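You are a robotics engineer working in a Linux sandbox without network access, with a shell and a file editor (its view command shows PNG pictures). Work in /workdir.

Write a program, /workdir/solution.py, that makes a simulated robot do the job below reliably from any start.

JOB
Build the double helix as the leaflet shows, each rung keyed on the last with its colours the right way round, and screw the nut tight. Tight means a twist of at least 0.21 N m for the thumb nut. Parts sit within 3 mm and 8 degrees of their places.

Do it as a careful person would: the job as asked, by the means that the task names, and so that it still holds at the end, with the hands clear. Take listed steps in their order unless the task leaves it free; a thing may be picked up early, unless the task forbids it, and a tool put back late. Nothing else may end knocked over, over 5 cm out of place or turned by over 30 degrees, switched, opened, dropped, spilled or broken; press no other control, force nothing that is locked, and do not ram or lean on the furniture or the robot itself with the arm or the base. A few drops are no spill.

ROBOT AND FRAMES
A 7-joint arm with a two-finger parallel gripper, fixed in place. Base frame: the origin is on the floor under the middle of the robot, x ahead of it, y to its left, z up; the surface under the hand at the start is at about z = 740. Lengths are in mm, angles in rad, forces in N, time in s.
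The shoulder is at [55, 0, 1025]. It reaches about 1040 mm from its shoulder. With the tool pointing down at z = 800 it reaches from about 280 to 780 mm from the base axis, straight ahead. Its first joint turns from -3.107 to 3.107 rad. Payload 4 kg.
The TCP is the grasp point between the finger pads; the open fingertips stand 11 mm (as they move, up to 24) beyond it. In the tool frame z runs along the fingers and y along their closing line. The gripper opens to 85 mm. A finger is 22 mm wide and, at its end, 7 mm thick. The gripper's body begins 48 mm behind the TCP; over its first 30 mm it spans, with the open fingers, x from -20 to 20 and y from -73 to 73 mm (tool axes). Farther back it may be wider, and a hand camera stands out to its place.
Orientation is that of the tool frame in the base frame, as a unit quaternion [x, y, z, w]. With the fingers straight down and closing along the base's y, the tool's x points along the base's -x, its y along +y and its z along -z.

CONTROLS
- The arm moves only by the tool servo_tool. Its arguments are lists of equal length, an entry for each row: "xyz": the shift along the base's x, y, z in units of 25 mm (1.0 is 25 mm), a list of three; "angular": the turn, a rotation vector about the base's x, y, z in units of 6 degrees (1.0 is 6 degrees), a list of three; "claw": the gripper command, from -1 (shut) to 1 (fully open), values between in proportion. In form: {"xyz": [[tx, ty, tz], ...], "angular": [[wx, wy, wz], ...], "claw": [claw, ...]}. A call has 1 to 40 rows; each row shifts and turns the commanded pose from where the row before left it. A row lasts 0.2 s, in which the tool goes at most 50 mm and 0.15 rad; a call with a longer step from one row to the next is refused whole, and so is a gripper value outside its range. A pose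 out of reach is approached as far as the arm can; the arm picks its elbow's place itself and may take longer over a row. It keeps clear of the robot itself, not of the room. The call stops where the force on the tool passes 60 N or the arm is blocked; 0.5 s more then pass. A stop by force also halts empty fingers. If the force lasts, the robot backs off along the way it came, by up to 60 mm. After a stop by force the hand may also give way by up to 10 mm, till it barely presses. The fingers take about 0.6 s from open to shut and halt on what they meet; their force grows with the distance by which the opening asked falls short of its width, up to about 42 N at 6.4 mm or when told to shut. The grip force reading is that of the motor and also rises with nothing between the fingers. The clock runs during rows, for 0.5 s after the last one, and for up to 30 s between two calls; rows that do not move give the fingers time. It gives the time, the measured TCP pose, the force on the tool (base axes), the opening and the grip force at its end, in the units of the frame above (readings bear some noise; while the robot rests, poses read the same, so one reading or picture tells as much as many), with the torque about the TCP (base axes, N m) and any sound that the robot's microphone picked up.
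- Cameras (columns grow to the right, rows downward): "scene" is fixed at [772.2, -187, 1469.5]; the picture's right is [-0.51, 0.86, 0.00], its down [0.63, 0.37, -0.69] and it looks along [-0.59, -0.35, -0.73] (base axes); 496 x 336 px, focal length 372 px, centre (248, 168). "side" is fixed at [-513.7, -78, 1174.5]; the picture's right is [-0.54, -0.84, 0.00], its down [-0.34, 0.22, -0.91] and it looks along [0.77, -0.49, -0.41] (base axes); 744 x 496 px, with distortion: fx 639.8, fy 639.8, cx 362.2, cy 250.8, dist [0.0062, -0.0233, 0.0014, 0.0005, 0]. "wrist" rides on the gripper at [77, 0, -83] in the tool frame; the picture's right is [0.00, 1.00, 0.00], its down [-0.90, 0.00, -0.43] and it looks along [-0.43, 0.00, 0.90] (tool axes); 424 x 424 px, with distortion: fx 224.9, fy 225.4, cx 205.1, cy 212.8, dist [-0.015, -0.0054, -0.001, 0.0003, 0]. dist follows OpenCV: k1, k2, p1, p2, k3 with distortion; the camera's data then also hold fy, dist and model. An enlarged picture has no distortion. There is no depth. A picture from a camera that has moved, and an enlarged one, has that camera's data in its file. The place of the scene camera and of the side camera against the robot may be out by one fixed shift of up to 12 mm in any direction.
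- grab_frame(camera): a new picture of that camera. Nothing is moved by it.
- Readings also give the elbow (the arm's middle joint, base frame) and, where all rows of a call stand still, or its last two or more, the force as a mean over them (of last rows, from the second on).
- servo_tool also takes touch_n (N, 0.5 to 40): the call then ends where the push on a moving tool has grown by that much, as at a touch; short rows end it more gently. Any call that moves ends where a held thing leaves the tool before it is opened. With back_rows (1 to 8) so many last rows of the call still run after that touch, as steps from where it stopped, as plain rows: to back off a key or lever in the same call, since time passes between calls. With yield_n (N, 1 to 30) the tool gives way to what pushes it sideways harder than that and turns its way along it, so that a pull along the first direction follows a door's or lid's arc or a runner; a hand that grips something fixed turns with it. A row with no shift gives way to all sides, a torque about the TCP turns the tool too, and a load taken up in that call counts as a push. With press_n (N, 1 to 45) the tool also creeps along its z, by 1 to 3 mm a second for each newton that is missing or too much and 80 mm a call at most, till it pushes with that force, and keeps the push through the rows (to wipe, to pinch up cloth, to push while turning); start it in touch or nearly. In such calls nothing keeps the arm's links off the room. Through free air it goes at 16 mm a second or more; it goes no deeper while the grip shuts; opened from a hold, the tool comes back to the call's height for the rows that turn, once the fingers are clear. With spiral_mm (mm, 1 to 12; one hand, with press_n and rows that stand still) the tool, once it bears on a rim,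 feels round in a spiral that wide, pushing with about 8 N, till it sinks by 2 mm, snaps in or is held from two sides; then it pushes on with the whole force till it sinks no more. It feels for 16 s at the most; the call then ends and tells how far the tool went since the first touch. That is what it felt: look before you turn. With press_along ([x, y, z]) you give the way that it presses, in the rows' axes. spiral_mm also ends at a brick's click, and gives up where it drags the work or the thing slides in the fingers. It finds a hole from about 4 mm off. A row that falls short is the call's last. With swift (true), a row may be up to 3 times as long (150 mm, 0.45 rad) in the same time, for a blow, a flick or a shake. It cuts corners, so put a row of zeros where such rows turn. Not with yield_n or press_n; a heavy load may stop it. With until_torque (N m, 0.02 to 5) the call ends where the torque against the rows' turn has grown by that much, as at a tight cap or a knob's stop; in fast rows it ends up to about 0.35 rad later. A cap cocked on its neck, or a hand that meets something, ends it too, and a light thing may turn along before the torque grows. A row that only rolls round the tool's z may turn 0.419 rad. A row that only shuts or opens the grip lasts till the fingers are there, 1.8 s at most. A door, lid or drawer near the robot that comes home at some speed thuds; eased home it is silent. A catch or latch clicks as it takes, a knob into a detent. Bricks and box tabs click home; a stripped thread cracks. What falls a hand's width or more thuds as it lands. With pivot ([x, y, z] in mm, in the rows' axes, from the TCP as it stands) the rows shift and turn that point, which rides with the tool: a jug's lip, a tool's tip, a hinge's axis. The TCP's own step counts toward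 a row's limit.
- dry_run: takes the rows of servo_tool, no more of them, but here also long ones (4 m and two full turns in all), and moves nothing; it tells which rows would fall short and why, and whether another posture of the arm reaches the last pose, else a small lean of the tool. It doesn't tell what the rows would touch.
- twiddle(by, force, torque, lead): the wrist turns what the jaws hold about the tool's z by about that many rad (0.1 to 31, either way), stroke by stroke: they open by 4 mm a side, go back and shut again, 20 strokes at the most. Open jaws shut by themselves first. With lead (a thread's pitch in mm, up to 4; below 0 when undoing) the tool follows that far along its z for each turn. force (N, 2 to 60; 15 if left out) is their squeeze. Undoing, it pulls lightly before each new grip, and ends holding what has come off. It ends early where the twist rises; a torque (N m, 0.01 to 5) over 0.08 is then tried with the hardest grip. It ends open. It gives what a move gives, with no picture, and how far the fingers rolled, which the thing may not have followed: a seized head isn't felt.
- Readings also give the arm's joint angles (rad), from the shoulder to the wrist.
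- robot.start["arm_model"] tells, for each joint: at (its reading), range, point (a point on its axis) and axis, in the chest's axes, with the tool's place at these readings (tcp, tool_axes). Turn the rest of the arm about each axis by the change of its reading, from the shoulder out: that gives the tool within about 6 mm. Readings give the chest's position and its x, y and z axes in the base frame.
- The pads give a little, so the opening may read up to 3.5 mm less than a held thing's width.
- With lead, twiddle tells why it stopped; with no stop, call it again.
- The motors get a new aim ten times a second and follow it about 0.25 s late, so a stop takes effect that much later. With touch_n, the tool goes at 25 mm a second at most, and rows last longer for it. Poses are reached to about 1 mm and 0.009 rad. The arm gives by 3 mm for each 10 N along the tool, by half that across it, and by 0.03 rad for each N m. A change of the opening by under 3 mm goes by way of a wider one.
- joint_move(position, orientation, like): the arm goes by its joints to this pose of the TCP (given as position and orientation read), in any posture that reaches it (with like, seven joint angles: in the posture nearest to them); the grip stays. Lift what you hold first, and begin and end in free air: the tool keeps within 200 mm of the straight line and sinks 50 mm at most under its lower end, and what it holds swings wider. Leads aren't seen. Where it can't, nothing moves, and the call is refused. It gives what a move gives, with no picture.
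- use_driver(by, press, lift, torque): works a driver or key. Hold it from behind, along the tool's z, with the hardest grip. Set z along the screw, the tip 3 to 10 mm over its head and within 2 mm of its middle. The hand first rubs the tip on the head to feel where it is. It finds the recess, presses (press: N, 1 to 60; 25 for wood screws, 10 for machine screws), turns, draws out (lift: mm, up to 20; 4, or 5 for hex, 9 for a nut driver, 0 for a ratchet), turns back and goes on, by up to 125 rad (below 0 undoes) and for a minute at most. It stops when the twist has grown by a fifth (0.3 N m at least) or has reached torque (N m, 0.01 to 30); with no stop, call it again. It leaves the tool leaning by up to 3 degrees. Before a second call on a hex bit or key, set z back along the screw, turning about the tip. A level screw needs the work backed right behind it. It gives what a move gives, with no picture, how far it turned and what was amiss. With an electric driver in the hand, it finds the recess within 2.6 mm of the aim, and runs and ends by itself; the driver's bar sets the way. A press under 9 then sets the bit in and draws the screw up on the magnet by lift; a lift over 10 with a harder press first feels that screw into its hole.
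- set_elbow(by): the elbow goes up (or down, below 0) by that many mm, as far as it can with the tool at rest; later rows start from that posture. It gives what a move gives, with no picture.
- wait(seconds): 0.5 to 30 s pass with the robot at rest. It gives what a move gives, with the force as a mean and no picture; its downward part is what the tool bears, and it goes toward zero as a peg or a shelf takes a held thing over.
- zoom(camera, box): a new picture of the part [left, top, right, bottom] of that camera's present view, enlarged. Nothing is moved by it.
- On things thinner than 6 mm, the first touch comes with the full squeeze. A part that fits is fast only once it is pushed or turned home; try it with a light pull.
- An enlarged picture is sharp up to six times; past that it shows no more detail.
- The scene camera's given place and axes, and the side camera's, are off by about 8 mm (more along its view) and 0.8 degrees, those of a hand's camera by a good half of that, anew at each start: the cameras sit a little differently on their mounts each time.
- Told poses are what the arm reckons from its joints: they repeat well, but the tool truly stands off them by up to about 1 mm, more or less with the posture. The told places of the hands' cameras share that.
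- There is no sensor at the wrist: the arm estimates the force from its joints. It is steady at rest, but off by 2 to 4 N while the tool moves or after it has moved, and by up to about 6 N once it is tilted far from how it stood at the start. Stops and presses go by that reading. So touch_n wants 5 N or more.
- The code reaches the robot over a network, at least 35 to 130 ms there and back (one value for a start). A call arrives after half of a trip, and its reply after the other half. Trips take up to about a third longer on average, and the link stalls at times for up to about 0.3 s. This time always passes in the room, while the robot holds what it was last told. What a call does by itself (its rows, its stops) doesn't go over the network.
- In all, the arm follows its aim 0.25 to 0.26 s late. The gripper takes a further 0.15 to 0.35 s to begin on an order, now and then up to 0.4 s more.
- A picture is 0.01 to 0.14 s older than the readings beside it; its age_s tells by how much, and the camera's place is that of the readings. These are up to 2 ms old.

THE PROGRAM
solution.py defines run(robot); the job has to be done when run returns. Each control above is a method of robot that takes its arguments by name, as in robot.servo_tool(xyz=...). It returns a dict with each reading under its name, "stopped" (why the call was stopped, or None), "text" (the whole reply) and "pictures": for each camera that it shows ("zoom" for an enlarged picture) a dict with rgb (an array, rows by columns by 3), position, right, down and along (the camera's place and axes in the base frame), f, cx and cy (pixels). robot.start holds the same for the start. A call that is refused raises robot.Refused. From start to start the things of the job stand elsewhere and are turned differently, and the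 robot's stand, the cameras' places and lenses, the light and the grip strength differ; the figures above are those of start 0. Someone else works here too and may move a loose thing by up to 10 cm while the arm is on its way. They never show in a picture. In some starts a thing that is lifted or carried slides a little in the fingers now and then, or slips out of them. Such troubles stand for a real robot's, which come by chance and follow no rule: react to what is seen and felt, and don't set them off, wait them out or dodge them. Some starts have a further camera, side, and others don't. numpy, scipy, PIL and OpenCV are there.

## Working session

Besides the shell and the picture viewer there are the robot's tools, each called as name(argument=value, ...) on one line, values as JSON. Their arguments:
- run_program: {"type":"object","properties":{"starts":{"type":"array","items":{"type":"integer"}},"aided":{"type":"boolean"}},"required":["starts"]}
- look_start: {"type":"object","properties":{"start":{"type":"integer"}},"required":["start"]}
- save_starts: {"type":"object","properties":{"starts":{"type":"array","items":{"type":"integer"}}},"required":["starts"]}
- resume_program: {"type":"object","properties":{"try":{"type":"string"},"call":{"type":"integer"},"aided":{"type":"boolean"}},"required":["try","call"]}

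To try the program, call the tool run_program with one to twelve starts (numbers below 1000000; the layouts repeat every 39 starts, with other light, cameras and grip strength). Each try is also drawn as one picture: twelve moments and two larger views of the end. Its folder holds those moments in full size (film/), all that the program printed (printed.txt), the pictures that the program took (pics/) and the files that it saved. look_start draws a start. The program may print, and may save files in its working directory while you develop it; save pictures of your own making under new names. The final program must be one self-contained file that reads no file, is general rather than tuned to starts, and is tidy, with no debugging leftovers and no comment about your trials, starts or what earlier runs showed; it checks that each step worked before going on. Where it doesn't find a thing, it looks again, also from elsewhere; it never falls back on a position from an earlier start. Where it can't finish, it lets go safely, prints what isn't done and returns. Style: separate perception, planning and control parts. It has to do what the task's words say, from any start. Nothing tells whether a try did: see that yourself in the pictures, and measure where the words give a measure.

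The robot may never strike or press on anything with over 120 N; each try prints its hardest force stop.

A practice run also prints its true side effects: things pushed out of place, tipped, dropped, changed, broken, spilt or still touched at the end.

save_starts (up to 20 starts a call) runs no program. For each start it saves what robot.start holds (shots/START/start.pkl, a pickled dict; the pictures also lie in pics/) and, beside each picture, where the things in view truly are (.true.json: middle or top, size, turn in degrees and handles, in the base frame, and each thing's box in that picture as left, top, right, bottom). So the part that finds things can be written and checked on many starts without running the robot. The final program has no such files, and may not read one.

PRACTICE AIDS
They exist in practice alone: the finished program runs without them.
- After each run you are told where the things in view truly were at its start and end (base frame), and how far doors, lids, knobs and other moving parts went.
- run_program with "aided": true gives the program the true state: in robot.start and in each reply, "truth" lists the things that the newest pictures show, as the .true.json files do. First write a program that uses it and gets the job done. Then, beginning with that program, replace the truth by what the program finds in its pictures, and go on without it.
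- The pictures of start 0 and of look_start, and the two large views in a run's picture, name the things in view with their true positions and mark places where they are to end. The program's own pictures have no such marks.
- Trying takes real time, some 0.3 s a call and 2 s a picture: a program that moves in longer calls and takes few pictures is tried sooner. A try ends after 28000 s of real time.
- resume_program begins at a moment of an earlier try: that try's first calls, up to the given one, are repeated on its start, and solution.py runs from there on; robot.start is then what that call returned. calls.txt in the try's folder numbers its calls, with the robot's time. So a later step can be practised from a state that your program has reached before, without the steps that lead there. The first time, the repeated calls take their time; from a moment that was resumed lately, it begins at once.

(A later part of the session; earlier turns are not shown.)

```bash
cd /workdir && cat src/0_head.py src/a_geometry.py src/b_shapes.py src/c_parts.py
```

```text
"""Build the double helix: ten keyed rungs on the stand's rod, then the thumb nut.

A rung is held by one arm with the hand leaning away from the rod, so that it can be
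carried right down to its seat. All fine positions come from fitting models of the parts
to enlarged pictures of the wrist camera, which is first calibrated on the stand.

Lengths are in mm, angles in rad, forces in N.
"""

import collections
import copy
import itertools

import cv2
import numpy as np
from scipy import ndimage
from scipy.optimize import brentq, linear_sum_assignment
from scipy.spatial import ConvexHull
from scipy.spatial.transform import Rotation

# The leaflet: the colours of one strand from the bottom up. With the label toward the
# reader it starts on the right and turns anticlockwise, seen from above.
STRAND = ("red", "green", "yellow", "blue", "blue", "red", "green", "yellow", "red", "blue")
PARTNER = {"red": "yellow", "yellow": "red", "green": "blue", "blue": "green"}
TWIST = np.radians(36)

# The kit.
TABLE_Z = 740.0
HUB_HEIGHT = 17.0
ARM_WIDTH = 14.0
ARM_HEIGHT = 9.0
COLLAR_TOP = 26.0
KEY_HEIGHT = 4.0
ROD_TOP = 214.0
NUT_HEIGHT = 19.0
NUT_WIDTH = 31.0
NUT_SEAT = COLLAR_TOP + len(STRAND) * HUB_HEIGHT + KEY_HEIGHT
THREAD_PITCH = 1.25

EDGE_CONTRAST = 0.012       # the weakest relative change per pixel that counts as an edge
SURE = 0.5                  # the share of an outline that proves a part is there
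# --------------------------------------------------------------------------
# Geometry
# --------------------------------------------------------------------------

UP = np.array([0.0, 0.0, 1.0])
DOWNWARD = np.diag([1.0, -1.0, -1.0])


def unit(v):
    v = np.asarray(v, float)
    return v / np.maximum(np.linalg.norm(v, axis=-1, keepdims=True), 1e-12)


def wrap(angle):
    return (angle + np.pi) % (2 * np.pi) - np.pi


def heading(angle):
    return np.array([np.cos(angle), np.sin(angle), 0.0])


def bearing(v):
    return float(np.arctan2(v[1], v[0]))


def turn(rotvec):
    return cv2.Rodrigues(np.asarray(rotvec, float).reshape(3, 1))[0]


def rotvec(matrix):
    return Rotation.from_matrix(matrix).as_rotvec()


class Pose:
    """A rigid placement: p is the origin, the columns of R are the axes."""

    def __init__(self, p=(0, 0, 0), R=None):
        self.p = np.array(p, float)
        self.R = np.eye(3) if R is None else np.array(R, float)

    @staticmethod
    def flat(p, yaw):
        return Pose(p, turn(UP * yaw))

    @staticmethod
    def step(x):
        return Pose(x[:3], turn(x[3:6]))

    def __matmul__(self, other):
        return Pose(self.p + self.R @ other.p, self.R @ other.R)

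    def __call__(self, points):
        return np.asarray(points, float) @ self.R.T + self.p

    def inv(self):
        return Pose(-self.R.T @ self.p, self.R.T)

    def shifted(self, v):
        return Pose(self.p + v, self.R)

    def raised(self, dz):
        return self.shifted(UP * dz)

    def gap(self, other):
        """Distance and angle to another pose."""
        return (float(np.linalg.norm(self.p - other.p)),
                float(np.linalg.norm(rotvec(self.R.T @ other.R))))

    def near(self, other, distance, angle):
        return bool(np.less(self.gap(other), (distance, angle)).all())

    @property
    def yaw(self):
        return bearing(self.R[:, 0])

    @property
    def tilt(self):
        """The angle of the z axis to the vertical, whether it points up or down."""
        return min(self.slant, np.pi - self.slant)

    @property
    def slant(self):
        """The angle of the z axis to straight up."""
        return float(np.arccos(np.clip(self.R[2, 2], -1, 1)))
# --------------------------------------------------------------------------
# Perception: shapes and their outlines
# --------------------------------------------------------------------------

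def circle(centre, radius, count, u=(1, 0, 0), v=(0, 1, 0)):
    """Points and tangents of a circle."""
    a = (np.arange(count) + 0.5)[:, None] * 2 * np.pi / count
    u, v = np.asarray(u, float), np.asarray(v, float)
    return centre + radius * (np.cos(a) * u + np.sin(a) * v), np.cos(a) * v - np.sin(a) * u


def segment(a, b, count):
    """Points and tangents of a straight edge, short of its ends."""
    a, b = np.asarray(a, float), np.asarray(b, float)
    s = (np.arange(count) + 1)[:, None] / (count + 1)
    return a + s * (b - a), np.tile(unit(b - a), (count, 1))


class Ball:
    def __init__(self, centre, radius, count=40):
        self.centre, self.radius, self.count = np.array(centre, float), radius, count

    def outline(self, eye):
        if not self.count:
            return []
        d = eye - self.centre
        k = self.radius / np.linalg.norm(d)
        u = unit(np.cross(d, [0.31, 0.95, 0.02]))
        return [circle(self.centre + d * k * k, self.radius * np.sqrt(1 - k * k), self.count,
                       u, np.cross(unit(d), u))]

    def hides(self, points, rays, margin):
        t = np.clip(((self.centre - points) * rays).sum(1) / (rays ** 2).sum(1), 0, 1)
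        return np.linalg.norm(points + t[:, None] * rays - self.centre, axis=1) < self.radius + margin


class Drum:
    """An upright cylinder on the z axis; `rims` names the heights at which it shows an edge."""

    def __init__(self, radius, low, high, rims=(), count=48, sides=0):
        self.radius, self.low, self.high = radius, low, high
        self.rims, self.count, self.sides = rims, count, sides

    def outline(self, eye):
        out = [circle(UP * z, self.radius, self.count) for z in self.rims]
        if self.sides:
            half = np.arccos(min(self.radius / max(np.hypot(eye[0], eye[1]), 1e-6), 1))
            for sign in (-1, 1):
                foot = self.radius * heading(bearing(eye) + sign * half)
                out.append(segment(foot + UP * self.low, foot + UP * self.high, self.sides))
        return out

    def hides(self, points, rays, margin):
        dz = np.where(np.abs(rays[:, 2]) < 1e-9, 1e-9, rays[:, 2])
        ends = np.sort((np.array([self.low - margin, self.high + margin]) - points[:, 2:]) / dz[:, None], 1)
        first, last = np.maximum(ends[:, 0], 0), np.minimum(ends[:, 1], 1)
        t = -(points[:, :2] * rays[:, :2]).sum(1) / np.maximum((rays[:, :2] ** 2).sum(1), 1e-12)
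        t = np.clip(t, first, np.maximum(last, first))
        near = np.linalg.norm(points[:, :2] + t[:, None] * rays[:, :2], axis=1)
        return (last > first) & (near < self.radius + margin)

    def distance(self, points):
        out = np.hypot(points[:, 0], points[:, 1]) - self.radius
        over = points[:, 2] - self.high
        return np.where((out > 0) & (over > 0), np.hypot(out, over), np.maximum(out, over))


class Block:
    """A convex solid between two polygons (counter-clockwise from above)."""

    def __init__(self, bottom, top, counts=None, creases=False, sides=0):
        self.bottom, self.top = np.array(bottom, float), np.array(top, float)
        self.counts, self.creases, self.sides = counts, creases, sides
        side = np.cross(np.roll(self.bottom, -1, 0) - self.bottom, self.top - self.bottom)
        lid = np.cross(self.top[1] - self.top[0], self.top[2] - self.top[1])
        self.normals = unit(np.vstack([side, lid, -lid]))
        self.offsets = (self.normals * np.vstack([self.bottom, self.top[0], self.bottom[0]])).sum(1)

    @staticmethod
    def box(low, high, pose=None, taper=0.0, **kw):
        (x0, y0, z0), (x1, y1, z1) = low, high
        pose = pose or Pose()

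        def ring(z, inset):
            return pose([[x0, y0 + inset, z], [x1, y0 + inset, z], [x1, y1 - inset, z], [x0, y1 - inset, z]])

        return Block(ring(z0, 0), ring(z1, taper), **kw)

    def outline(self, eye):
        out, n = [], len(self.top)
        facing = self.normals @ eye > self.offsets
        for i, count in enumerate(self.counts or ()):
            for loop, face in ((self.top, facing[n]), (self.bottom, facing[n + 1])):
                if count and (facing[i] != face or (self.creases and face)):
                    out.append(segment(loop[i], loop[(i + 1) % n], count))
            if self.sides and facing[i] != facing[(i - 1) % n]:
                out.append(segment(self.bottom[i], self.top[i], self.sides))
        return out

    def hides(self, points, rays, margin):
        rate = rays @ self.normals.T
        rate = np.where(np.abs(rate) < 1e-9, 1e-9, rate)
        t = (self.offsets + margin - points @ self.normals.T) / rate
        enter = np.maximum(np.where(rate < 0, t, -np.inf).max(1), 0)
        return enter < np.minimum(np.where(rate > 0, t, np.inf).min(1), 1)

    def distance(self, points):
        beyond = points @ self.normals.T - self.offsets
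        square = np.allclose(self.top[:, :2], self.bottom[:, :2])
        return np.where(square & (beyond.max(1) > 0), np.linalg.norm(np.maximum(beyond, 0), axis=1), beyond.max(1))


class Cluster:
    """A body of many spheres, given as rows of centre and radius."""

    def __init__(self, spheres):
        spheres = np.array(spheres, float)
        self.centres, self.radii = spheres[:, :3], spheres[:, 3]

    def distance(self, points):
        return (np.linalg.norm(points[:, None] - self.centres, axis=2) - self.radii).min(1)

    def extent(self, directions):
        """How far the body reaches along each direction."""
        return (directions @ self.centres.T + self.radii).max(-1)


class Marks:
    """Edges without a body of their own: a bore, a label."""

    def __init__(self, *edges):
        self.edges = list(edges)

    def outline(self, eye):
        return self.edges

    def hides(self, points, rays, margin):
        return np.zeros(len(points), bool)


def hidden_by(shapes, points, eye, margin):
    """Which points have one of the shapes, grown by `margin`, between them and the eye."""
    rays, mask = eye - points, np.zeros(len(points), bool)
    for shape in shapes:
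        mask |= shape.hides(points, rays, margin)
    return mask


def visible_outline(shapes, eye):
    """Points and tangents of the edges of a model that can be seen from `eye`."""
    edges = [e for shape in shapes for e in shape.outline(eye)]
    points, tangents = (np.vstack(column) for column in zip(*edges))
    seen = ~hidden_by(shapes, points, eye, -0.04)
    return points[seen], tangents[seen]
# --------------------------------------------------------------------------
# Perception: models of the parts and of the fingers
# --------------------------------------------------------------------------

WHITE_BALL = np.array([50.0, 0.0, 10.5])
PURPLE_BALL = np.array([49.5, 16.1, 19.0])
ARM_TOP = np.array([(x, y, 15.0) for x in range(16, 42, 2) for y in range(-6, 7, 2)])
HALF_TURN = Pose.flat((0, 0, 0), np.pi)
PURPLE_CORES = np.array([end(PURPLE_BALL) + offset for end in (Pose(), HALF_TURN)
                         for offset in itertools.product((-2.4, 0, 2.4), repeat=3)])


def rolled(angle):
    """A rung's turn about the middle line of its arms."""
    return Pose.step((0, 0, WHITE_BALL[2], angle, 0, 0)) @ Pose(-UP * WHITE_BALL[2])


def key_pair(height, yaw):
    return [Block.box((5.1, -6, height), (12.3, 6, height + KEY_HEIGHT), Pose.flat((0, 0, 0), yaw + half),
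                      taper=1.2, counts=(3, 4, 3, 4), creases=True) for half in (0, np.pi)]


def rung_model():
    """Origin under the middle of the hub, x along the red or green arm."""
    shapes = [Drum(14.03, 0, HUB_HEIGHT, rims=(HUB_HEIGHT,), sides=6),
              Marks(circle(UP * HUB_HEIGHT, 4.46, 24))] + key_pair(HUB_HEIGHT, TWIST)
    next_white = Pose.flat(UP * HUB_HEIGHT, TWIST)(WHITE_BALL)
    for end in (Pose(), HALF_TURN):
        shapes += [Ball(end(WHITE_BALL), 7.5), Ball(end(PURPLE_BALL), 5.77),
                   Block.box((12, -6.9, 6), (45, 6.9, 15), end, counts=(12, 0, 12, 0))]
        links = [WHITE_BALL + s * (PURPLE_BALL - WHITE_BALL) for s in (0.4, 0.55, 0.7)]
        links += [PURPLE_BALL + s * unit(next_white - PURPLE_BALL) for s in (5.5, 7.5)]
        shapes += [Ball(end(centre), 3.1, count=0) for centre in links]
    return shapes


def rung_underside():
    """The edges that a rung shows besides when it does not lie upright: the hub's lower rim and its slot."""
    return [Marks(circle(np.zeros(3), 14.03, 40), *[segment((-12, y, 0), (12, y, 0), 8) for y in (-6.4, 6.4)])]


def stand_model():
    """Origin under the middle of the base, the label toward -y."""
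    label = [(-28, -60, 16.6), (28, -60, 16.6), (28, -36, 16.6), (-28, -36, 16.6)]
    return [Drum(69.8, 1.8, 14.2, rims=(1.8, 14.2), count=96),
            Marks(*[segment(label[i], label[(i + 1) % 4], (14, 7)[i % 2]) for i in range(4)]),
            Drum(14.03, 16, COLLAR_TOP, rims=(16, COLLAR_TOP), count=32, sides=3),
            Drum(3.97, COLLAR_TOP, 198.5, rims=(198.5,), count=24, sides=50),
            Drum(3.97, 198.5, ROD_TOP - 1.7, sides=10),
            Drum(3.0, ROD_TOP - 0.5, ROD_TOP, rims=(ROD_TOP,), count=24)] + key_pair(COLLAR_TOP, 0)


def nut_model(sides=0):
    """Origin under the middle of the brass collar, x toward a corner of the knob."""
    corners = np.array([16 * heading(i * np.pi / 6) for i in range(12)])
    return [Block(corners + UP * 5, corners + UP * NUT_HEIGHT, counts=(4,) * 12, creases=True, sides=2 * sides),
            Marks(circle(UP * NUT_HEIGHT, 4.24, 32), circle(np.zeros(3), 4.24, 32)),
            Drum(11.5, 0, 5, rims=(0, 5), count=36, sides=sides)]


def leaflet_point(across, up):
    """A point of the board; the origin is the middle of its foot, y points to the back."""
    return np.stack(np.broadcast_arrays(across, 0.5 * np.asarray(up), 0.866 * np.asarray(up)), -1).astype(float)


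def leaflet_model():
    corners = leaflet_point([-210, 210, 210, -210], [0, 0, 302, 302])
    return [Marks(*[segment(corners[i - 1], corners[i], 24) for i in range(4)])]


def leaflet_body(margin):
    x, top = 210 + margin, 265 + margin
    return Block([(-x, -margin, 0), (x, -margin, 0), (x, 200, 0), (-x, 200, 0)],
                 [(-x, 153 - margin, top), (x, 153 - margin, top), (x, 200, top), (-x, 200, top)])


def fingertip(opening):
    """How far the fingertips stand beyond the TCP."""
    return float(np.interp(opening, (0, 15, 35, 60, 85), (24.0, 23.9, 22.6, 18.5, 11.0)))


def finger_screens(opening, margin):
    """The parts of the hand that stand in the wrist camera's picture, in the tool frame."""
    inner, tip = max(opening / 2 - margin, 0), fingertip(opening) + margin
    shapes = [Block.box((-22, -45, -100), (22 + margin, 45, -45))]
    for side in (Pose(), HALF_TURN):
        shapes += [Block.box((-11 - margin, inner, tip - 42), (11 + margin, opening / 2 + 8 + margin, tip), side),
                   Block.box((-9, inner + 4, tip - 42), (9 + margin, opening / 2 + 14 + margin, tip - 4), side),
                   Block.box((-20, inner + 1, -80), (20 + margin, 78, tip - 36), side)]
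    return shapes


RUNG, STAND, NUT, LEAFLET = rung_model(), stand_model(), nut_model(), leaflet_model()
STAND_BASE, FALLEN_RUNG, FALLEN_NUT = STAND[:3], RUNG + rung_underside(), nut_model(sides=4)


def seat(level):
    """Where the rung of that level belongs on the stand, x along the strand's own arm."""
    return Pose.flat(UP * (COLLAR_TOP + level * HUB_HEIGHT), level * TWIST)


def strand_end(level, colour):
    """The place on the stand of that level's arm of that colour."""
    return seat(level) if colour == STRAND[level] else seat(level) @ HALF_TURN


def stand_patches(levels):
    """(colour, points) of the coloured faces that show how the stand is turned: its label and its top rungs."""
    patches = [("orange", np.array([(x, y, 16.6) for x in range(-27, 28, 3) for y in range(-59, -36, 3)]))]
    for level in range(max(levels - 3, 0), levels):
        patches += [(colour, strand_end(level, colour)(ARM_TOP)) for colour in (STRAND[level], PARTNER[STRAND[level]])]
    return patches


def helix_screens(stand, levels):
    """The rungs that are already on the stand, as things that hide its edges."""
    solid = [Drum(15.5, 0, HUB_HEIGHT + KEY_HEIGHT + 1), Block.box((-59, -9, 2), (59, 9, 19))]
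    solid += [Ball(end(PURPLE_BALL), 11, count=0) for end in (Pose(), HALF_TURN)]
    return [(solid, stand @ seat(level)) for level in range(levels)]
```

```bash
cd /workdir && cat src/g_plan.py
```

```text
# --------------------------------------------------------------------------
# Planning: grips, reach, clearance and routes
# --------------------------------------------------------------------------

LEAN = np.radians(20)       # keeps the hand's body off the rod down to the lowest seat
MOST_LEAN = np.radians(65)  # of the hand over the table
RUNG_OPENING = 30.0
NUT_OPENING = 48.0
LETTING_GO = 7.0            # how far the fingers open where they are close to the table
HOVER = 55.0                # height over a grip from which the hand looks and sets out


def tool_axes(yaw, lean=0.0):
    """Fingers down and the camera toward `yaw`; the hand's body leans that way by `lean`."""
    return turn(UP * yaw) @ turn((0, lean, 0)) @ DOWNWARD


def rung_grip(lean=LEAN):
    """The tool's pose on a rung's +x arm, between the hub and the purple ball."""
    axes = tool_axes(0, lean)
    tips = np.array([28 - 9 * lean, 0, 2.5 + 11 * abs(np.sin(lean))])
    return Pose(tips - fingertip(ARM_WIDTH) * axes[:, 2], axes)


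def nut_grip(yaw, lean=0.0):
    """The tool's pose on the nut, with the pads' middle line through the middle of the knob."""
    axes = tool_axes(yaw, lean)
    beyond = (9.0 - 11 * abs(np.sin(lean))) / np.cos(lean)
    return Pose(UP * 12 - (fingertip(NUT_WIDTH) - beyond) * axes[:, 2], axes)


class Reach:
    """What the arm can do with its elbow up."""

    def __init__(self, start):
        model = start["arm_model"]
        chest = Pose(start["chest position"], np.array(start["chest axes"]).T)
        joints = chest(model["point"])
        self.shoulder = np.array([*joints[0, :2], joints[1, 2]])
        self.upper, self.fore, self.hand = (
            np.linalg.norm(a - b) for a, b in ((joints[3], joints[1]), (joints[5], joints[3]),
                                               (chest(model["tcp"]), joints[5])))
        self.longest, self.facing = self.upper + self.fore, chest.yaw

    def wrist(self, pose):
        return pose.p - self.hand * pose.R[:, 2] - self.shoulder

    def posture(self, pose):
        """Shoulder to wrist distance, the wrist's bend (all of it, and the part along the arm) and its roll."""
        wrist = self.wrist(pose)
        span = np.linalg.norm(wrist)
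        corner = np.arccos(np.clip((span ** 2 + self.fore ** 2 - self.upper ** 2) / (2 * span * self.fore), -1, 1))
        pitch = np.arcsin(wrist[2] / span) - corner
        out = heading(bearing(wrist))
        forearm = out * np.cos(pitch) + UP * np.sin(pitch)
        axis = np.cross(forearm, pose.R[:, 2])
        roll = np.arctan2(axis @ pose.R[:, 0], -axis @ pose.R[:, 1])
        return span, np.arccos(forearm @ pose.R[:, 2]), axis @ np.cross(UP, out), roll

    def easy_joints(self, pose):
        """Joint angles like those with which the arm holds that pose with its elbow up."""
        return [wrap(bearing(self.wrist(pose)) - self.facing), 0.3, 0.0, 1.5, 0.0, 1.2, self.posture(pose)[3]]

    def strain(self, pose):
        """Zero in comfort, rising toward the joints' ends, infinite beyond them."""
        span, bend, forward, roll = self.posture(pose)
        margins = np.array([(self.longest - 7 - span) / 40, (span - 275) / 50, (1.95 - bend) / 0.15,
                            (forward - 0.1) / 0.25])
        if margins.min() < 0:
            return np.inf
        return float((np.maximum(1 - margins, 0) ** 2).sum() + 0.7 * max(abs(roll) - 2.9, 0) / 0.25)

    def within(self, pose):
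        """The pose, moved toward or away from the shoulder until the arm has some room left."""
        wrist = self.wrist(pose)
        radius = np.hypot(wrist[0], wrist[1])
        near, far = (np.sqrt(max(span ** 2 - wrist[2] ** 2, 200.0 ** 2)) for span in (285, self.longest - 14))

        def at(r):
            return pose.shifted(heading(bearing(wrist)) * (r - radius))

        def overbent(r):
            return self.posture(at(r))[1] - 1.88

        best = np.clip(radius, near, far)
        return at(brentq(overbent, near, best, xtol=0.5) if overbent(near) < 0 < overbent(best) else best)

    def swing(self, a, roll, b):
        """The turn about the vertical from a to b that keeps the last joint (now at `roll`) in its range."""
        here, there = bearing(self.wrist(a)), bearing(self.wrist(b))
        target = self.posture(b)[3]
        return (wrap(there - here) + target + wrap(b.yaw - there - target)
                - roll - wrap(a.yaw - here - roll))


def hand_body(opening, load=None):
    """Spheres that enclose the hand and its load, in the tool frame."""
    half, tip = opening / 2, fingertip(opening)
    spheres = [(0, 0, z, 42) for z in (-115, -150, -190, -230)] + [(0, 0, -300, 55)]
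    spheres += [(-38, 0, -92, 20), (-38, 0, -112, 20), (79, 0, -93, 24), (52, 0, -115, 14)]
    for s in (-1, 1):
        spheres += [(x, s * (half + 4), z, 7) for x in (-5, 5) for z in (tip - 6, tip - 16, tip - 26)]
        spheres += [(x, s * (half + y), tip - z, 11) for x in (-8, 8) for y, z in ((8, 37), (21, 47), (29, 62))]
        spheres += [(0, s * (43 + 0.25 * half), -62, 22), (0, s * 20, -72, 28), (58, s * 25, -150, 28)]
    if load is not None:
        spheres += [(*load((x, 0, 12)), 16) for x in (-50, -25, 0, 25, 50)]
    return Cluster(spheres)


def rung_body():
    spheres = [(*(11 * heading(i * np.pi / 6) + UP * z), 3) for i in range(12) for z in (3, 14)]
    for end in (Pose(), HALF_TURN):
        spheres += [(*end((x, 0, 10.5)), 7.5) for x in (6, 20, 30, 40, 50)]
        spheres += [(*end(PURPLE_BALL), 6), (*end((46, 21.5, 22)), 3.5), (*end(8.5 * heading(TWIST) + UP * 16), 5)]
    return Cluster(spheres)


RUNG_BODY, RUNG_BOX = rung_body(), Block.box((-58, -22, 0), (58, 22, 25))
NUT_BODY = Cluster([(*(r * heading(i * np.pi / 6) + UP * z), 3) for i in range(12) for r, z in ((8.5, 3), (13, 8), (13, 16))]
                   + [(0, 0, 9.5, 9.5)])
LEAFLET_BODY = leaflet_body(5)


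class Thing:
    """A loose part: the nut, or a rung, whose kind is the colour of its +x arm.

    A part counts as fallen unless it lies upright and flat on the table.
    """

    def __init__(self, kind, pose, fallen=False):
        self.kind, self.pose, self.fallen = kind, pose, fallen
        if kind == "nut":
            self.name, self.ends, self.model = "nut", ["nut"], FALLEN_NUT if fallen else NUT
            self.body, self.bounds, self.spine, self.opening = NUT_BODY, NUT_BODY, [(0, 0, 10)], NUT_OPENING
        else:
            self.name, self.ends = f"{kind} and {PARTNER[kind]} rung", [kind, PARTNER[kind]]
            self.model, self.body, self.bounds = FALLEN_RUNG if fallen else RUNG, RUNG_BODY, RUNG_BOX
            self.spine, self.opening = [(x, 0, 10) for x in range(-44, 45, 22)], RUNG_OPENING

    @property
    def middle(self):
        return self.pose(UP * 10)

    def by_arm(self, kind):
        """The part's pose with x along the arm of that colour."""
        return self.pose if kind == self.kind else self.pose @ HALF_TURN

    def width(self, load):
        """What the fingers open by when the part lies in them like that."""
        return NUT_WIDTH if self.kind == "nut" else ARM_WIDTH if abs(load.R[1, 1]) > 0.7 else ARM_HEIGHT


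def grown(hull, points):
    """The convex hull, on the table, of a hull and further points."""
    return ConvexHull([p[:2] for p in points] + ([] if hull is None else list(hull.points[hull.vertices])))


def outside(hull, points):
    """How far points lie outside a hull."""
    return (points[:, :2] @ hull.equations[:, :2].T + hull.equations[:, 2]).max(1)


class Scene:
    """What is known of the table."""

    def __init__(self):
        self.table = TABLE_Z
        self.stand = None
        self.levels = 0
        self.leaflet = None
        self.things = []
        self.spread = None
        self.ground = None

    def missing(self):
        """Whether a part that is still needed has not been seen."""
        kinds = [t.kind for t in self.things]
        return "nut" not in kinds or any(
            sum(k in pair for k in kinds) < sum(c in pair for c in STRAND[self.levels:]) for pair in PARTNER.items())

    def correct(self, place, things):
        """Let what was found at a closer look take the place of what was thought to be there."""
        self.things = things + [old for old in self.things if np.linalg.norm((old.middle - place)[:2]) > 10 and all(
            np.linalg.norm(old.middle - new.middle) > 15 for new in things)]

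    def mark_ground(self, robot_at):
        """The job's things outline the part of the table that is theirs; with the robot, the room to move in."""
        self.spread = grown(self.spread, [t.pose.p for t in self.things] + [self.stand(70 * heading(a)) for a in range(6)])
        board = [] if self.leaflet is None else list(self.leaflet(leaflet_point([-210, 210], 150)))
        self.ground = grown(self.spread, [robot_at] + board)

    def obstacles(self, without=(), exact=False):
        """(solid, pose) of the things on the table: their true shapes, or else generous bounds."""
        solids = [(t.body if exact else t.bounds, t.pose) for t in self.things if t not in without]
        if self.leaflet is not None:
            solids.append((LEAFLET_BODY, self.leaflet))
        if self.stand is not None and "stand" not in without:
            solids += [(drum, self.stand) for drum in (Drum(70, 0, 16.3), Drum(15, 0, 35), Drum(5, 0, ROD_TOP + NUT_HEIGHT))]
            if exact:
                solids += [(RUNG_BODY, self.stand @ seat(level)) for level in range(self.levels)]
            elif self.levels:
                solids.append((Drum(59, 0, seat(self.levels).p[2] + 9), self.stand))
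        return solids

    def clearance(self, poses, opening, load=None, without=(), exact=False):
        """The least gap between the hand, at each of the poses, and the table with the things on it."""
        body = hand_body(opening, load)
        points, radii = np.vstack([pose(body.centres) for pose in poses]), np.tile(body.radii, len(poses))
        heights = points[:, 2] - radii - self.table
        gaps = np.full(len(points), 200.0) if "table" in without else heights
        for solid, place in self.obstacles(without, exact):
            gaps = np.minimum(gaps, solid.distance(place.inv()(points)) - radii)
        if self.ground is not None:
            gaps = np.where(heights < 270, np.minimum(gaps, 150 - outside(self.ground, points) - radii), gaps)
        return gaps.reshape(len(poses), -1).min(1)


def pose_cost(scene, reach, poses, opening, without=(), exact=False):
    """How awkward it is to hold these poses: infinite if one is out of reach or touches something."""
    strain = max(reach.strain(pose) for pose in poses)
    if not np.isfinite(strain):
        return np.inf
    gap = scene.clearance(poses, opening, without=(*without, "table"), exact=exact).min()
    return strain + 2 * max(1 - gap / 25, 0) ** 2 if gap > 4 else np.inf


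def route(scene, reach, a, roll, b, opening, load=None, without=()):
    """Legs of poses from a to b: up, round the shoulder as low as is clear, and down. None if there is no way."""
    swing = reach.swing(a, roll, b)
    polar = [(np.linalg.norm(v[:2]), bearing(v)) for v in (a.p - reach.shoulder, b.p - reach.shoulder)]
    arc = wrap(polar[1][1] - polar[0][1])
    level_a, level_b = turn(-UP * a.yaw) @ a.R, turn(-UP * b.yaw) @ b.R
    lean = rotvec(level_b @ level_a.T)
    count = int(max(np.linalg.norm(b.p - a.p) / 20, abs(swing) / 0.1, np.linalg.norm(lean) / 0.1)) + 2

    def across(s, floor, inward):
        radius = polar[0][0] + s * (polar[1][0] - polar[0][0]) - inward * np.sin(np.pi * s)
        p = reach.shoulder + radius * heading(polar[0][1] + s * arc)
        climb = min(1.4 * s, 1) if b.p[2] > a.p[2] else max(1.4 * s - 0.4, 0)
        p[2] = max(floor, a.p[2] + climb * (b.p[2] - a.p[2]))
        return reach.within(Pose(p, turn(UP * (a.yaw + s * swing)) @ turn(s * lean) @ level_a))

    def column(pose, floor):
        rise = floor - pose.p[2]
        return [reach.within(pose.raised(dz)) for dz in np.linspace(0, rise, int(rise / 20) + 2)[1:]] if rise > 0 else []

    ends = scene.clearance([a, b], opening, load, without)
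    lowest, best = min(a.p[2], b.p[2]), (-10, None)
    for floor in np.arange(lowest, max(lowest, scene.table + 350) + 1, 30):
        for inward in (0, 70, 140, -70):
            legs = [column(a, floor), [across(s, floor, inward) for s in np.linspace(0, 1, count)[1:]],
                    column(b, floor)[-2::-1] + [b]]
            poses = [pose for leg in legs for pose in leg]
            away = np.array([[sum(np.multiply(pose.gap(end), (1, 100))) for end in (a, b)] for pose in poses])
            wanted = np.minimum((ends - 6 + 0.1 * away).min(1), 22)
            spare = (scene.clearance(poses, opening, load, without) - wanted).min()
            if spare >= 0:
                return legs
            best = max(best, (spare, legs), key=lambda way: way[0])
    return best[1]


# --------------------------------------------------------------------------
# Planning: which part next, and by which end
# --------------------------------------------------------------------------

RUNG_GRIP = rung_grip()
LOOK = 45.0                 # height of a held part over the rod's tip when the stand is measured
DETOUR = 6.0                # the cost of putting a part down and taking it anew

Way = collections.namedtuple("Way", "cost kind grip opening")   # kind: the end that is held; grip: the tool's pose


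def pick_cost(scene, reach, thing, grip, opening=None):
    return pose_cost(scene, reach, [grip, reach.within(grip.raised(HOVER))], opening or thing.opening, (thing,))


def ways_to_take(reach, thing, colour):
    """Ways to take a part that lies upright; one that does not suit the rod costs a detour."""
    if thing.kind == "nut":
        grips = [(lean, thing.pose @ nut_grip(flat, lean))
                 for flat in np.radians(np.arange(15, 360, 30)) for lean in (0, -0.2, -0.4, -0.55)]
        return [Way(0.1 * abs(reach.posture(grip)[3]) + (DETOUR - lean) * (lean < 0), "nut", grip, NUT_OPENING)
                for lean, grip in grips]
    return [Way(0, colour, thing.by_arm(colour) @ RUNG_GRIP, RUNG_OPENING)] + [
        Way(DETOUR + abs(lean - LEAN) + 0.5 * k, kind, thing.by_arm(kind) @ rung_grip(lean) @ roll, RUNG_OPENING)
        for kind in thing.ends for lean in (LEAN, 0, -LEAN) for k, roll in enumerate((Pose(), HALF_TURN))]


def short_of(thing, grip, distance):
    """A pose on the hand's way to a grip: from above, or along the fingers for a fallen part."""
    return grip.shifted(distance * (-grip.R[:, 2] if thing.fallen else UP))


def awkward_cost(scene, reach, thing, grip, opening):
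    """The cost of a grip that may come very close to the table and may even brush other things."""
    poses = [short_of(thing, grip, d) for d in (0, 12, 30)] + [reach.within(short_of(thing, grip, HOVER))]
    height = grip.p[2] - scene.table - hand_body(opening).extent(-grip.R[2])
    gap = scene.clearance(poses, opening, without=(thing, "table"), exact=True).min()
    if height < 0 or gap < -3:
        return np.inf
    return max(reach.strain(pose) for pose in poses) + max(1 - min(gap, height) / 6, 0) + max(-gap, 0)


def awkward_ways(thing):
    """Ways to take a fallen or hemmed-in part from any side; the cheapest lets it be set down the most upright."""
    if thing.kind == "nut":
        holds = [Pose(UP * 12, tool_axes(flat, lean)) @ Pose(UP * (5 - fingertip(NUT_WIDTH)))
                 for flat in np.radians(np.arange(15, 180, 30)) for lean in np.radians(np.arange(0, 360, 15))]
    else:
        holds = [rung_grip(lean) for lean in (LEAN, 0, -LEAN)]
        holds += [rolled(np.pi) @ rung_grip(lean) for lean in (0, LEAN, 0.7, 0.85, 1.0)]
        holds += [rolled(side * np.pi / 2) @ rung_grip(lean).shifted((2, 0, 3))
                  for side, lean in ((-1, 0), (1, 0), (1, LEAN), (1, 0.7))]
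    ways = []
    for kind, hold, roll, shallow in itertools.product(thing.ends, holds, (Pose(), HALF_TURN), (0, 2.5, 5)):
        hold = hold @ roll @ Pose(-UP * shallow)
        grip, load = thing.by_arm(kind) @ hold, hold.inv()
        if grip.R[2, 2] < -0.45 and abs(grip.R[2, 1]) < 0.75:
            cost = 1.5 * DETOUR + 4 * set_down(thing, load).slant + 0.5 * grip.tilt + 0.04 * shallow ** 2
            ways += [Way(cost + 0.5 * k, kind, grip, thing.width(load) + room) for k, room in enumerate((14, 6))]
    return ways


def set_down(part, load, steepest=MOST_LEAN):
    """The pose over a spot in which to let a held part go: as upright as it gets before the hand meets the table.

    From there it drops onto its underside, or at least onto the next side on the way to it.
    """
    leans, sides = (a.ravel() for a in np.meshgrid(np.arange(0, steepest, 0.05), np.radians(np.arange(0, 360, 15))))
    downs = np.vstack([-load.R[:, 2], np.c_[np.sin(leans) * np.cos(sides), np.sin(leans) * np.sin(sides), np.cos(leans)]])
    ups = -downs @ load.R
    depths = part.body.extent(-ups)
    drops = np.maximum(hand_body(part.width(load) + LETTING_GO).extent(downs) - downs @ load.p - depths, 0)
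    slants = np.arccos(np.clip(ups[:, 2], -1, 1))
    barred = (drops > 5) | (depths + 10 * ups[:, 2] > 40) | (downs[:, 2] < np.cos(steepest))
    best = np.argmin(slants + 0.02 * drops + 10 * barred)
    axes = turn(unit(np.cross(ups[best], UP)) * slants[best])
    axes = turn(-UP * bearing(axes[:, 0])) @ axes
    return Pose(UP * (depths[best] + drops[best]) - axes[:, 2] * (10, 10, 0), axes)


def lined_up(reach, thing, way, tool):
    """Whether the tool, at that pose, can go straight on to take the part that way."""
    return reach.within(short_of(thing, way.grip, HOVER)).near(tool, 25, 0.3)


def best_grip(scene, reach, thing, colour, tool=None):
    """The cheapest of the ways to take a part, best by its arm of that colour; its cost is infinite if none works.

    With the tool's pose given, the ways for which it is lined up are preferred.
    """

    def cheapest(ways, cost_of):
        best = Way(np.inf, None, None, None)
        if tool is not None:
            ways = [way._replace(cost=way.cost + 1.5 * (not lined_up(reach, thing, way, tool))) for way in ways]
        for way in sorted(ways, key=lambda way: way.cost):
            if way.cost < best.cost:
                cost = way.cost + cost_of(scene, reach, thing, way.grip, way.opening)
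                best = way._replace(cost=cost) if cost < best.cost else best
        return best

    best = cheapest([] if thing.fallen else ways_to_take(reach, thing, colour), pick_cost)
    return best if best.grip is not None else cheapest(awkward_ways(thing), awkward_cost)


def fit_for_rod(part, load):
    """Whether a part lies in the fingers well enough to be carried to its place on the rod."""
    tool = load.inv()
    if part.kind == "nut":
        return load.tilt < 0.05 and np.linalg.norm(load(UP * 12)[:2]) < 1.5 and load.p[2] < 32
    x, _, z = tool(UP * 18) - RUNG_GRIP(UP * 18)
    return abs(x) < 5 and -3.5 < z < 6 and tool.tilt > LEAN - 0.06 and tool.gap(RUNG_GRIP)[1] < 0.2


def carry_cost(scene, reach, place):
    """How awkward it is to carry a rung by its +x arm between the rod's tip and that place."""
    low = place @ RUNG_GRIP
    high = low.raised(scene.stand.p[2] + ROD_TOP + 12 - place.p[2])
    return pose_cost(scene, reach, [low, low.raised(45), high], 24, ("stand",))


def thread_cost(scene, reach, level, colour):
    return carry_cost(scene, reach, scene.stand @ strand_end(level, colour))


def work_cost(scene, reach):
    """How awkward the worst of the remaining parts is to put on, with the stand where it is."""
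    bare = copy.copy(scene)
    bare.things = []
    nut = nut_grip(bearing(scene.stand.p - reach.shoulder)).shifted(scene.stand(UP * (ROD_TOP + 12)))
    return max([reach.strain(nut)] + [min(thread_cost(bare, reach, level, colour) for colour in (own, PARTNER[own]))
                                      for level, own in enumerate(STRAND) if level >= scene.levels])


def stand_is_workable(scene, reach):
    return work_cost(scene, reach) < 1.5 and reach.posture(
        nut_grip(0).shifted(scene.stand(UP * (ROD_TOP + 12))))[0] < reach.longest - 12


def stand_place(scene, reach):
    """The nearest place for the stand at which the hand can work on it, best with nothing in the way."""
    trial, options = copy.copy(scene), []
    inward = bearing(reach.shoulder - scene.stand.p)
    for distance in range(12, 121, 12):
        for side in np.radians(np.arange(0, 360, 30)):
            margin = scene.stand.shifted((distance - 6) * heading(inward + side))
            trial.stand = margin
            if outside(scene.spread, margin.p[None])[0] < -30 and stand_is_workable(trial, reach):
                place = scene.stand.shifted(distance * heading(inward + side))
                crowd = sum(np.linalg.norm((t.pose(t.spine) - place.p)[:, :2], axis=1).min() < 92 for t in scene.things)
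                options.append((crowd + distance / 20 + 0.1 * abs(wrap(side)), place))
        if options and distance >= 36:
            break
    return min(options, key=lambda option: option[0], default=(0, None))[1]


def rod_grip(scene, reach):
    """The tool's pose on the rod, above the rungs, with the fingers pointing away from the robot."""
    axes = tool_axes(bearing(scene.stand.p - reach.shoulder), -0.5)
    height = np.clip(seat(scene.levels).p[2] + 26, 185, ROD_TOP - 3)
    return Pose(scene.stand(UP * height) - 12 * axes[:, 2], axes)


def choose_rung(scene, reach):
    """The rung for the next level and the arm to carry it by, or None.

    The rungs are shared out over all open levels, so that few have to be put down in between.
    """
    rungs = [t for t in scene.things if t.kind != "nut" and not t.fallen]
    costs, ways = np.full((len(STRAND) - scene.levels, len(rungs)), 1e4), {}
    later = copy.copy(scene)
    for i, own in enumerate(STRAND[scene.levels:]):
        later.levels = scene.levels + i
        for colour in (own, PARTNER[own]):
            threading = thread_cost(later, reach, later.levels, colour)
            for j, rung in enumerate(rungs):
                if colour not in rung.ends or np.isinf(threading):
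                    continue
                if i == 0:
                    cost = 1.2 * (threading + best_grip(scene, reach, rung, colour).cost)
                else:
                    cost = threading + min(pick_cost(later, reach, rung, rung.by_arm(colour) @ RUNG_GRIP), 1.5 * DETOUR)
                if cost < costs[i, j]:
                    costs[i, j], ways[i, j] = cost, (rung, colour)
    costs[0] -= 1e4 * (costs[0] < 1e4)
    chosen = dict(zip(*linear_sum_assignment(costs)))
    return ways.get((0, chosen.get(0)))


def choose_fallen(scene, reach):
    """The fallen part that is easiest to set upright, or None."""
    costs = {thing: best_grip(scene, reach, thing, thing.kind).cost for thing in scene.things if thing.fallen}
    return min((thing for thing in costs if np.isfinite(costs[thing])), key=costs.get, default=None)


def in_the_way(scene, reach):
    """A part that can be taken and another that it alone keeps the hand from, or None."""
    free = [t for t in scene.things if best_grip(scene, reach, t, t.kind).grip is not None]
    trial = copy.copy(scene)
    for blocker, thing in itertools.product(free, [t for t in scene.things if t not in free]):
        trial.things = [t for t in scene.things if t is not blocker]
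        if best_grip(trial, reach, thing, thing.kind).grip is not None:
            return blocker, thing
    return None


def free_spot(scene, reach, thing, release, again, near, keep_off=()):
    """A bare place for a part, close to `near`, where it can be let go and taken again (tool poses over the place)."""
    ticks = np.arange(-500, 501, 20.0)
    places = np.array([(scene.stand.p[0] + x, scene.stand.p[1] + y, scene.table) for x in ticks for y in ticks])
    places = places[outside(scene.spread, places) < -10]
    radius = np.linalg.norm((places - reach.shoulder)[:, :2], axis=1)
    effort = np.linalg.norm(places - near, axis=1) / 300 + np.maximum(np.abs(radius - 520) - 70, 0) / 50
    solids = scene.obstacles((thing,)) + list(keep_off)
    options = []
    for yaw in np.arange(0, 2 * np.pi, np.pi / 6):
        points = (places[:, None] + Pose.flat((0, 0, 0), yaw)(thing.spine)).reshape(-1, 3)
        room = np.min([solid.distance(at.inv()(points)) for solid, at in solids], 0).reshape(len(places), -1).min(1)
        options += [(e + max(60 - r, 0) / 20, Pose.flat(p, yaw)) for e, r, p in zip(effort, room, places) if r > 32]
    best = (np.inf, None)
    for cost, spot in sorted(options, key=lambda o: o[0]):
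        if cost >= best[0]:
            break
        path = [spot @ release, reach.within((spot @ release).raised(HOVER))]
        cost += pose_cost(scene, reach, path, thing.opening, (thing,), exact=True)
        cost += pick_cost(scene, reach, thing, spot @ again) if cost < best[0] else 0
        best = min(best, (cost, spot), key=lambda o: o[0])
    return best[1]


def viewpoints(reach, table, middle, side):
    """Poses for looking over the table: four along an arc, from that side on, then others to fall back on."""
    places = [(0.55, 490, 500, 0), (0, 430, 500, 0.4), (0, 490, 500, 0), (-0.55, 490, 500, 0),
              (-0.3, 660, 420, 0), (0.3, 660, 420, 0), (0.8, 400, 420, 0), (0.25, 380, 420, 0),
              (-0.25, 380, 420, 0), (-0.8, 400, 420, 0), (-1.15, 520, 480, 0), (1.15, 520, 480, 0)]
    return [overlook(reach, reach.shoulder * (1, 1, 0) + radius * heading(middle + side * angle) + UP * table, *how)
            for angle, radius, *how in places]


def overlook(reach, point, height, outward=0.0):
    """A pose with the camera at that height over a point of the table, looking down or by that angle outward."""
    axes = tool_axes(bearing(point - reach.shoulder), -0.35 - outward)
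    return reach.within(Pose(point + UP * height - axes @ (77, 0, -83), axes))


def inspection_poses(scene, reach, place):
    """Poses that show a place of the table from all round."""
    spot = Pose.flat((*place[:2], scene.table), bearing(place - reach.shoulder))
    return [overlook(reach, spot((ahead, aside, 0)), 400)
            for ahead, aside in ((-60, 130), (-60, -130), (90, 0), (70, -190), (70, 190))]


def calibration_poses(reach, stand):
    """Poses over the rod that show the stand from all sides."""
    out = bearing(stand.p - reach.shoulder)
    return [reach.within(Pose(stand.p + heading(out + yaw) * (30 + 20 * lean) + UP * 290, tool_axes(out + yaw, lean)))
            for yaw, lean in ((2.4, 0.35), (1.2, 0), (0, -0.25), (-1.2, 0.1), (-2.4, 0.35))]
```

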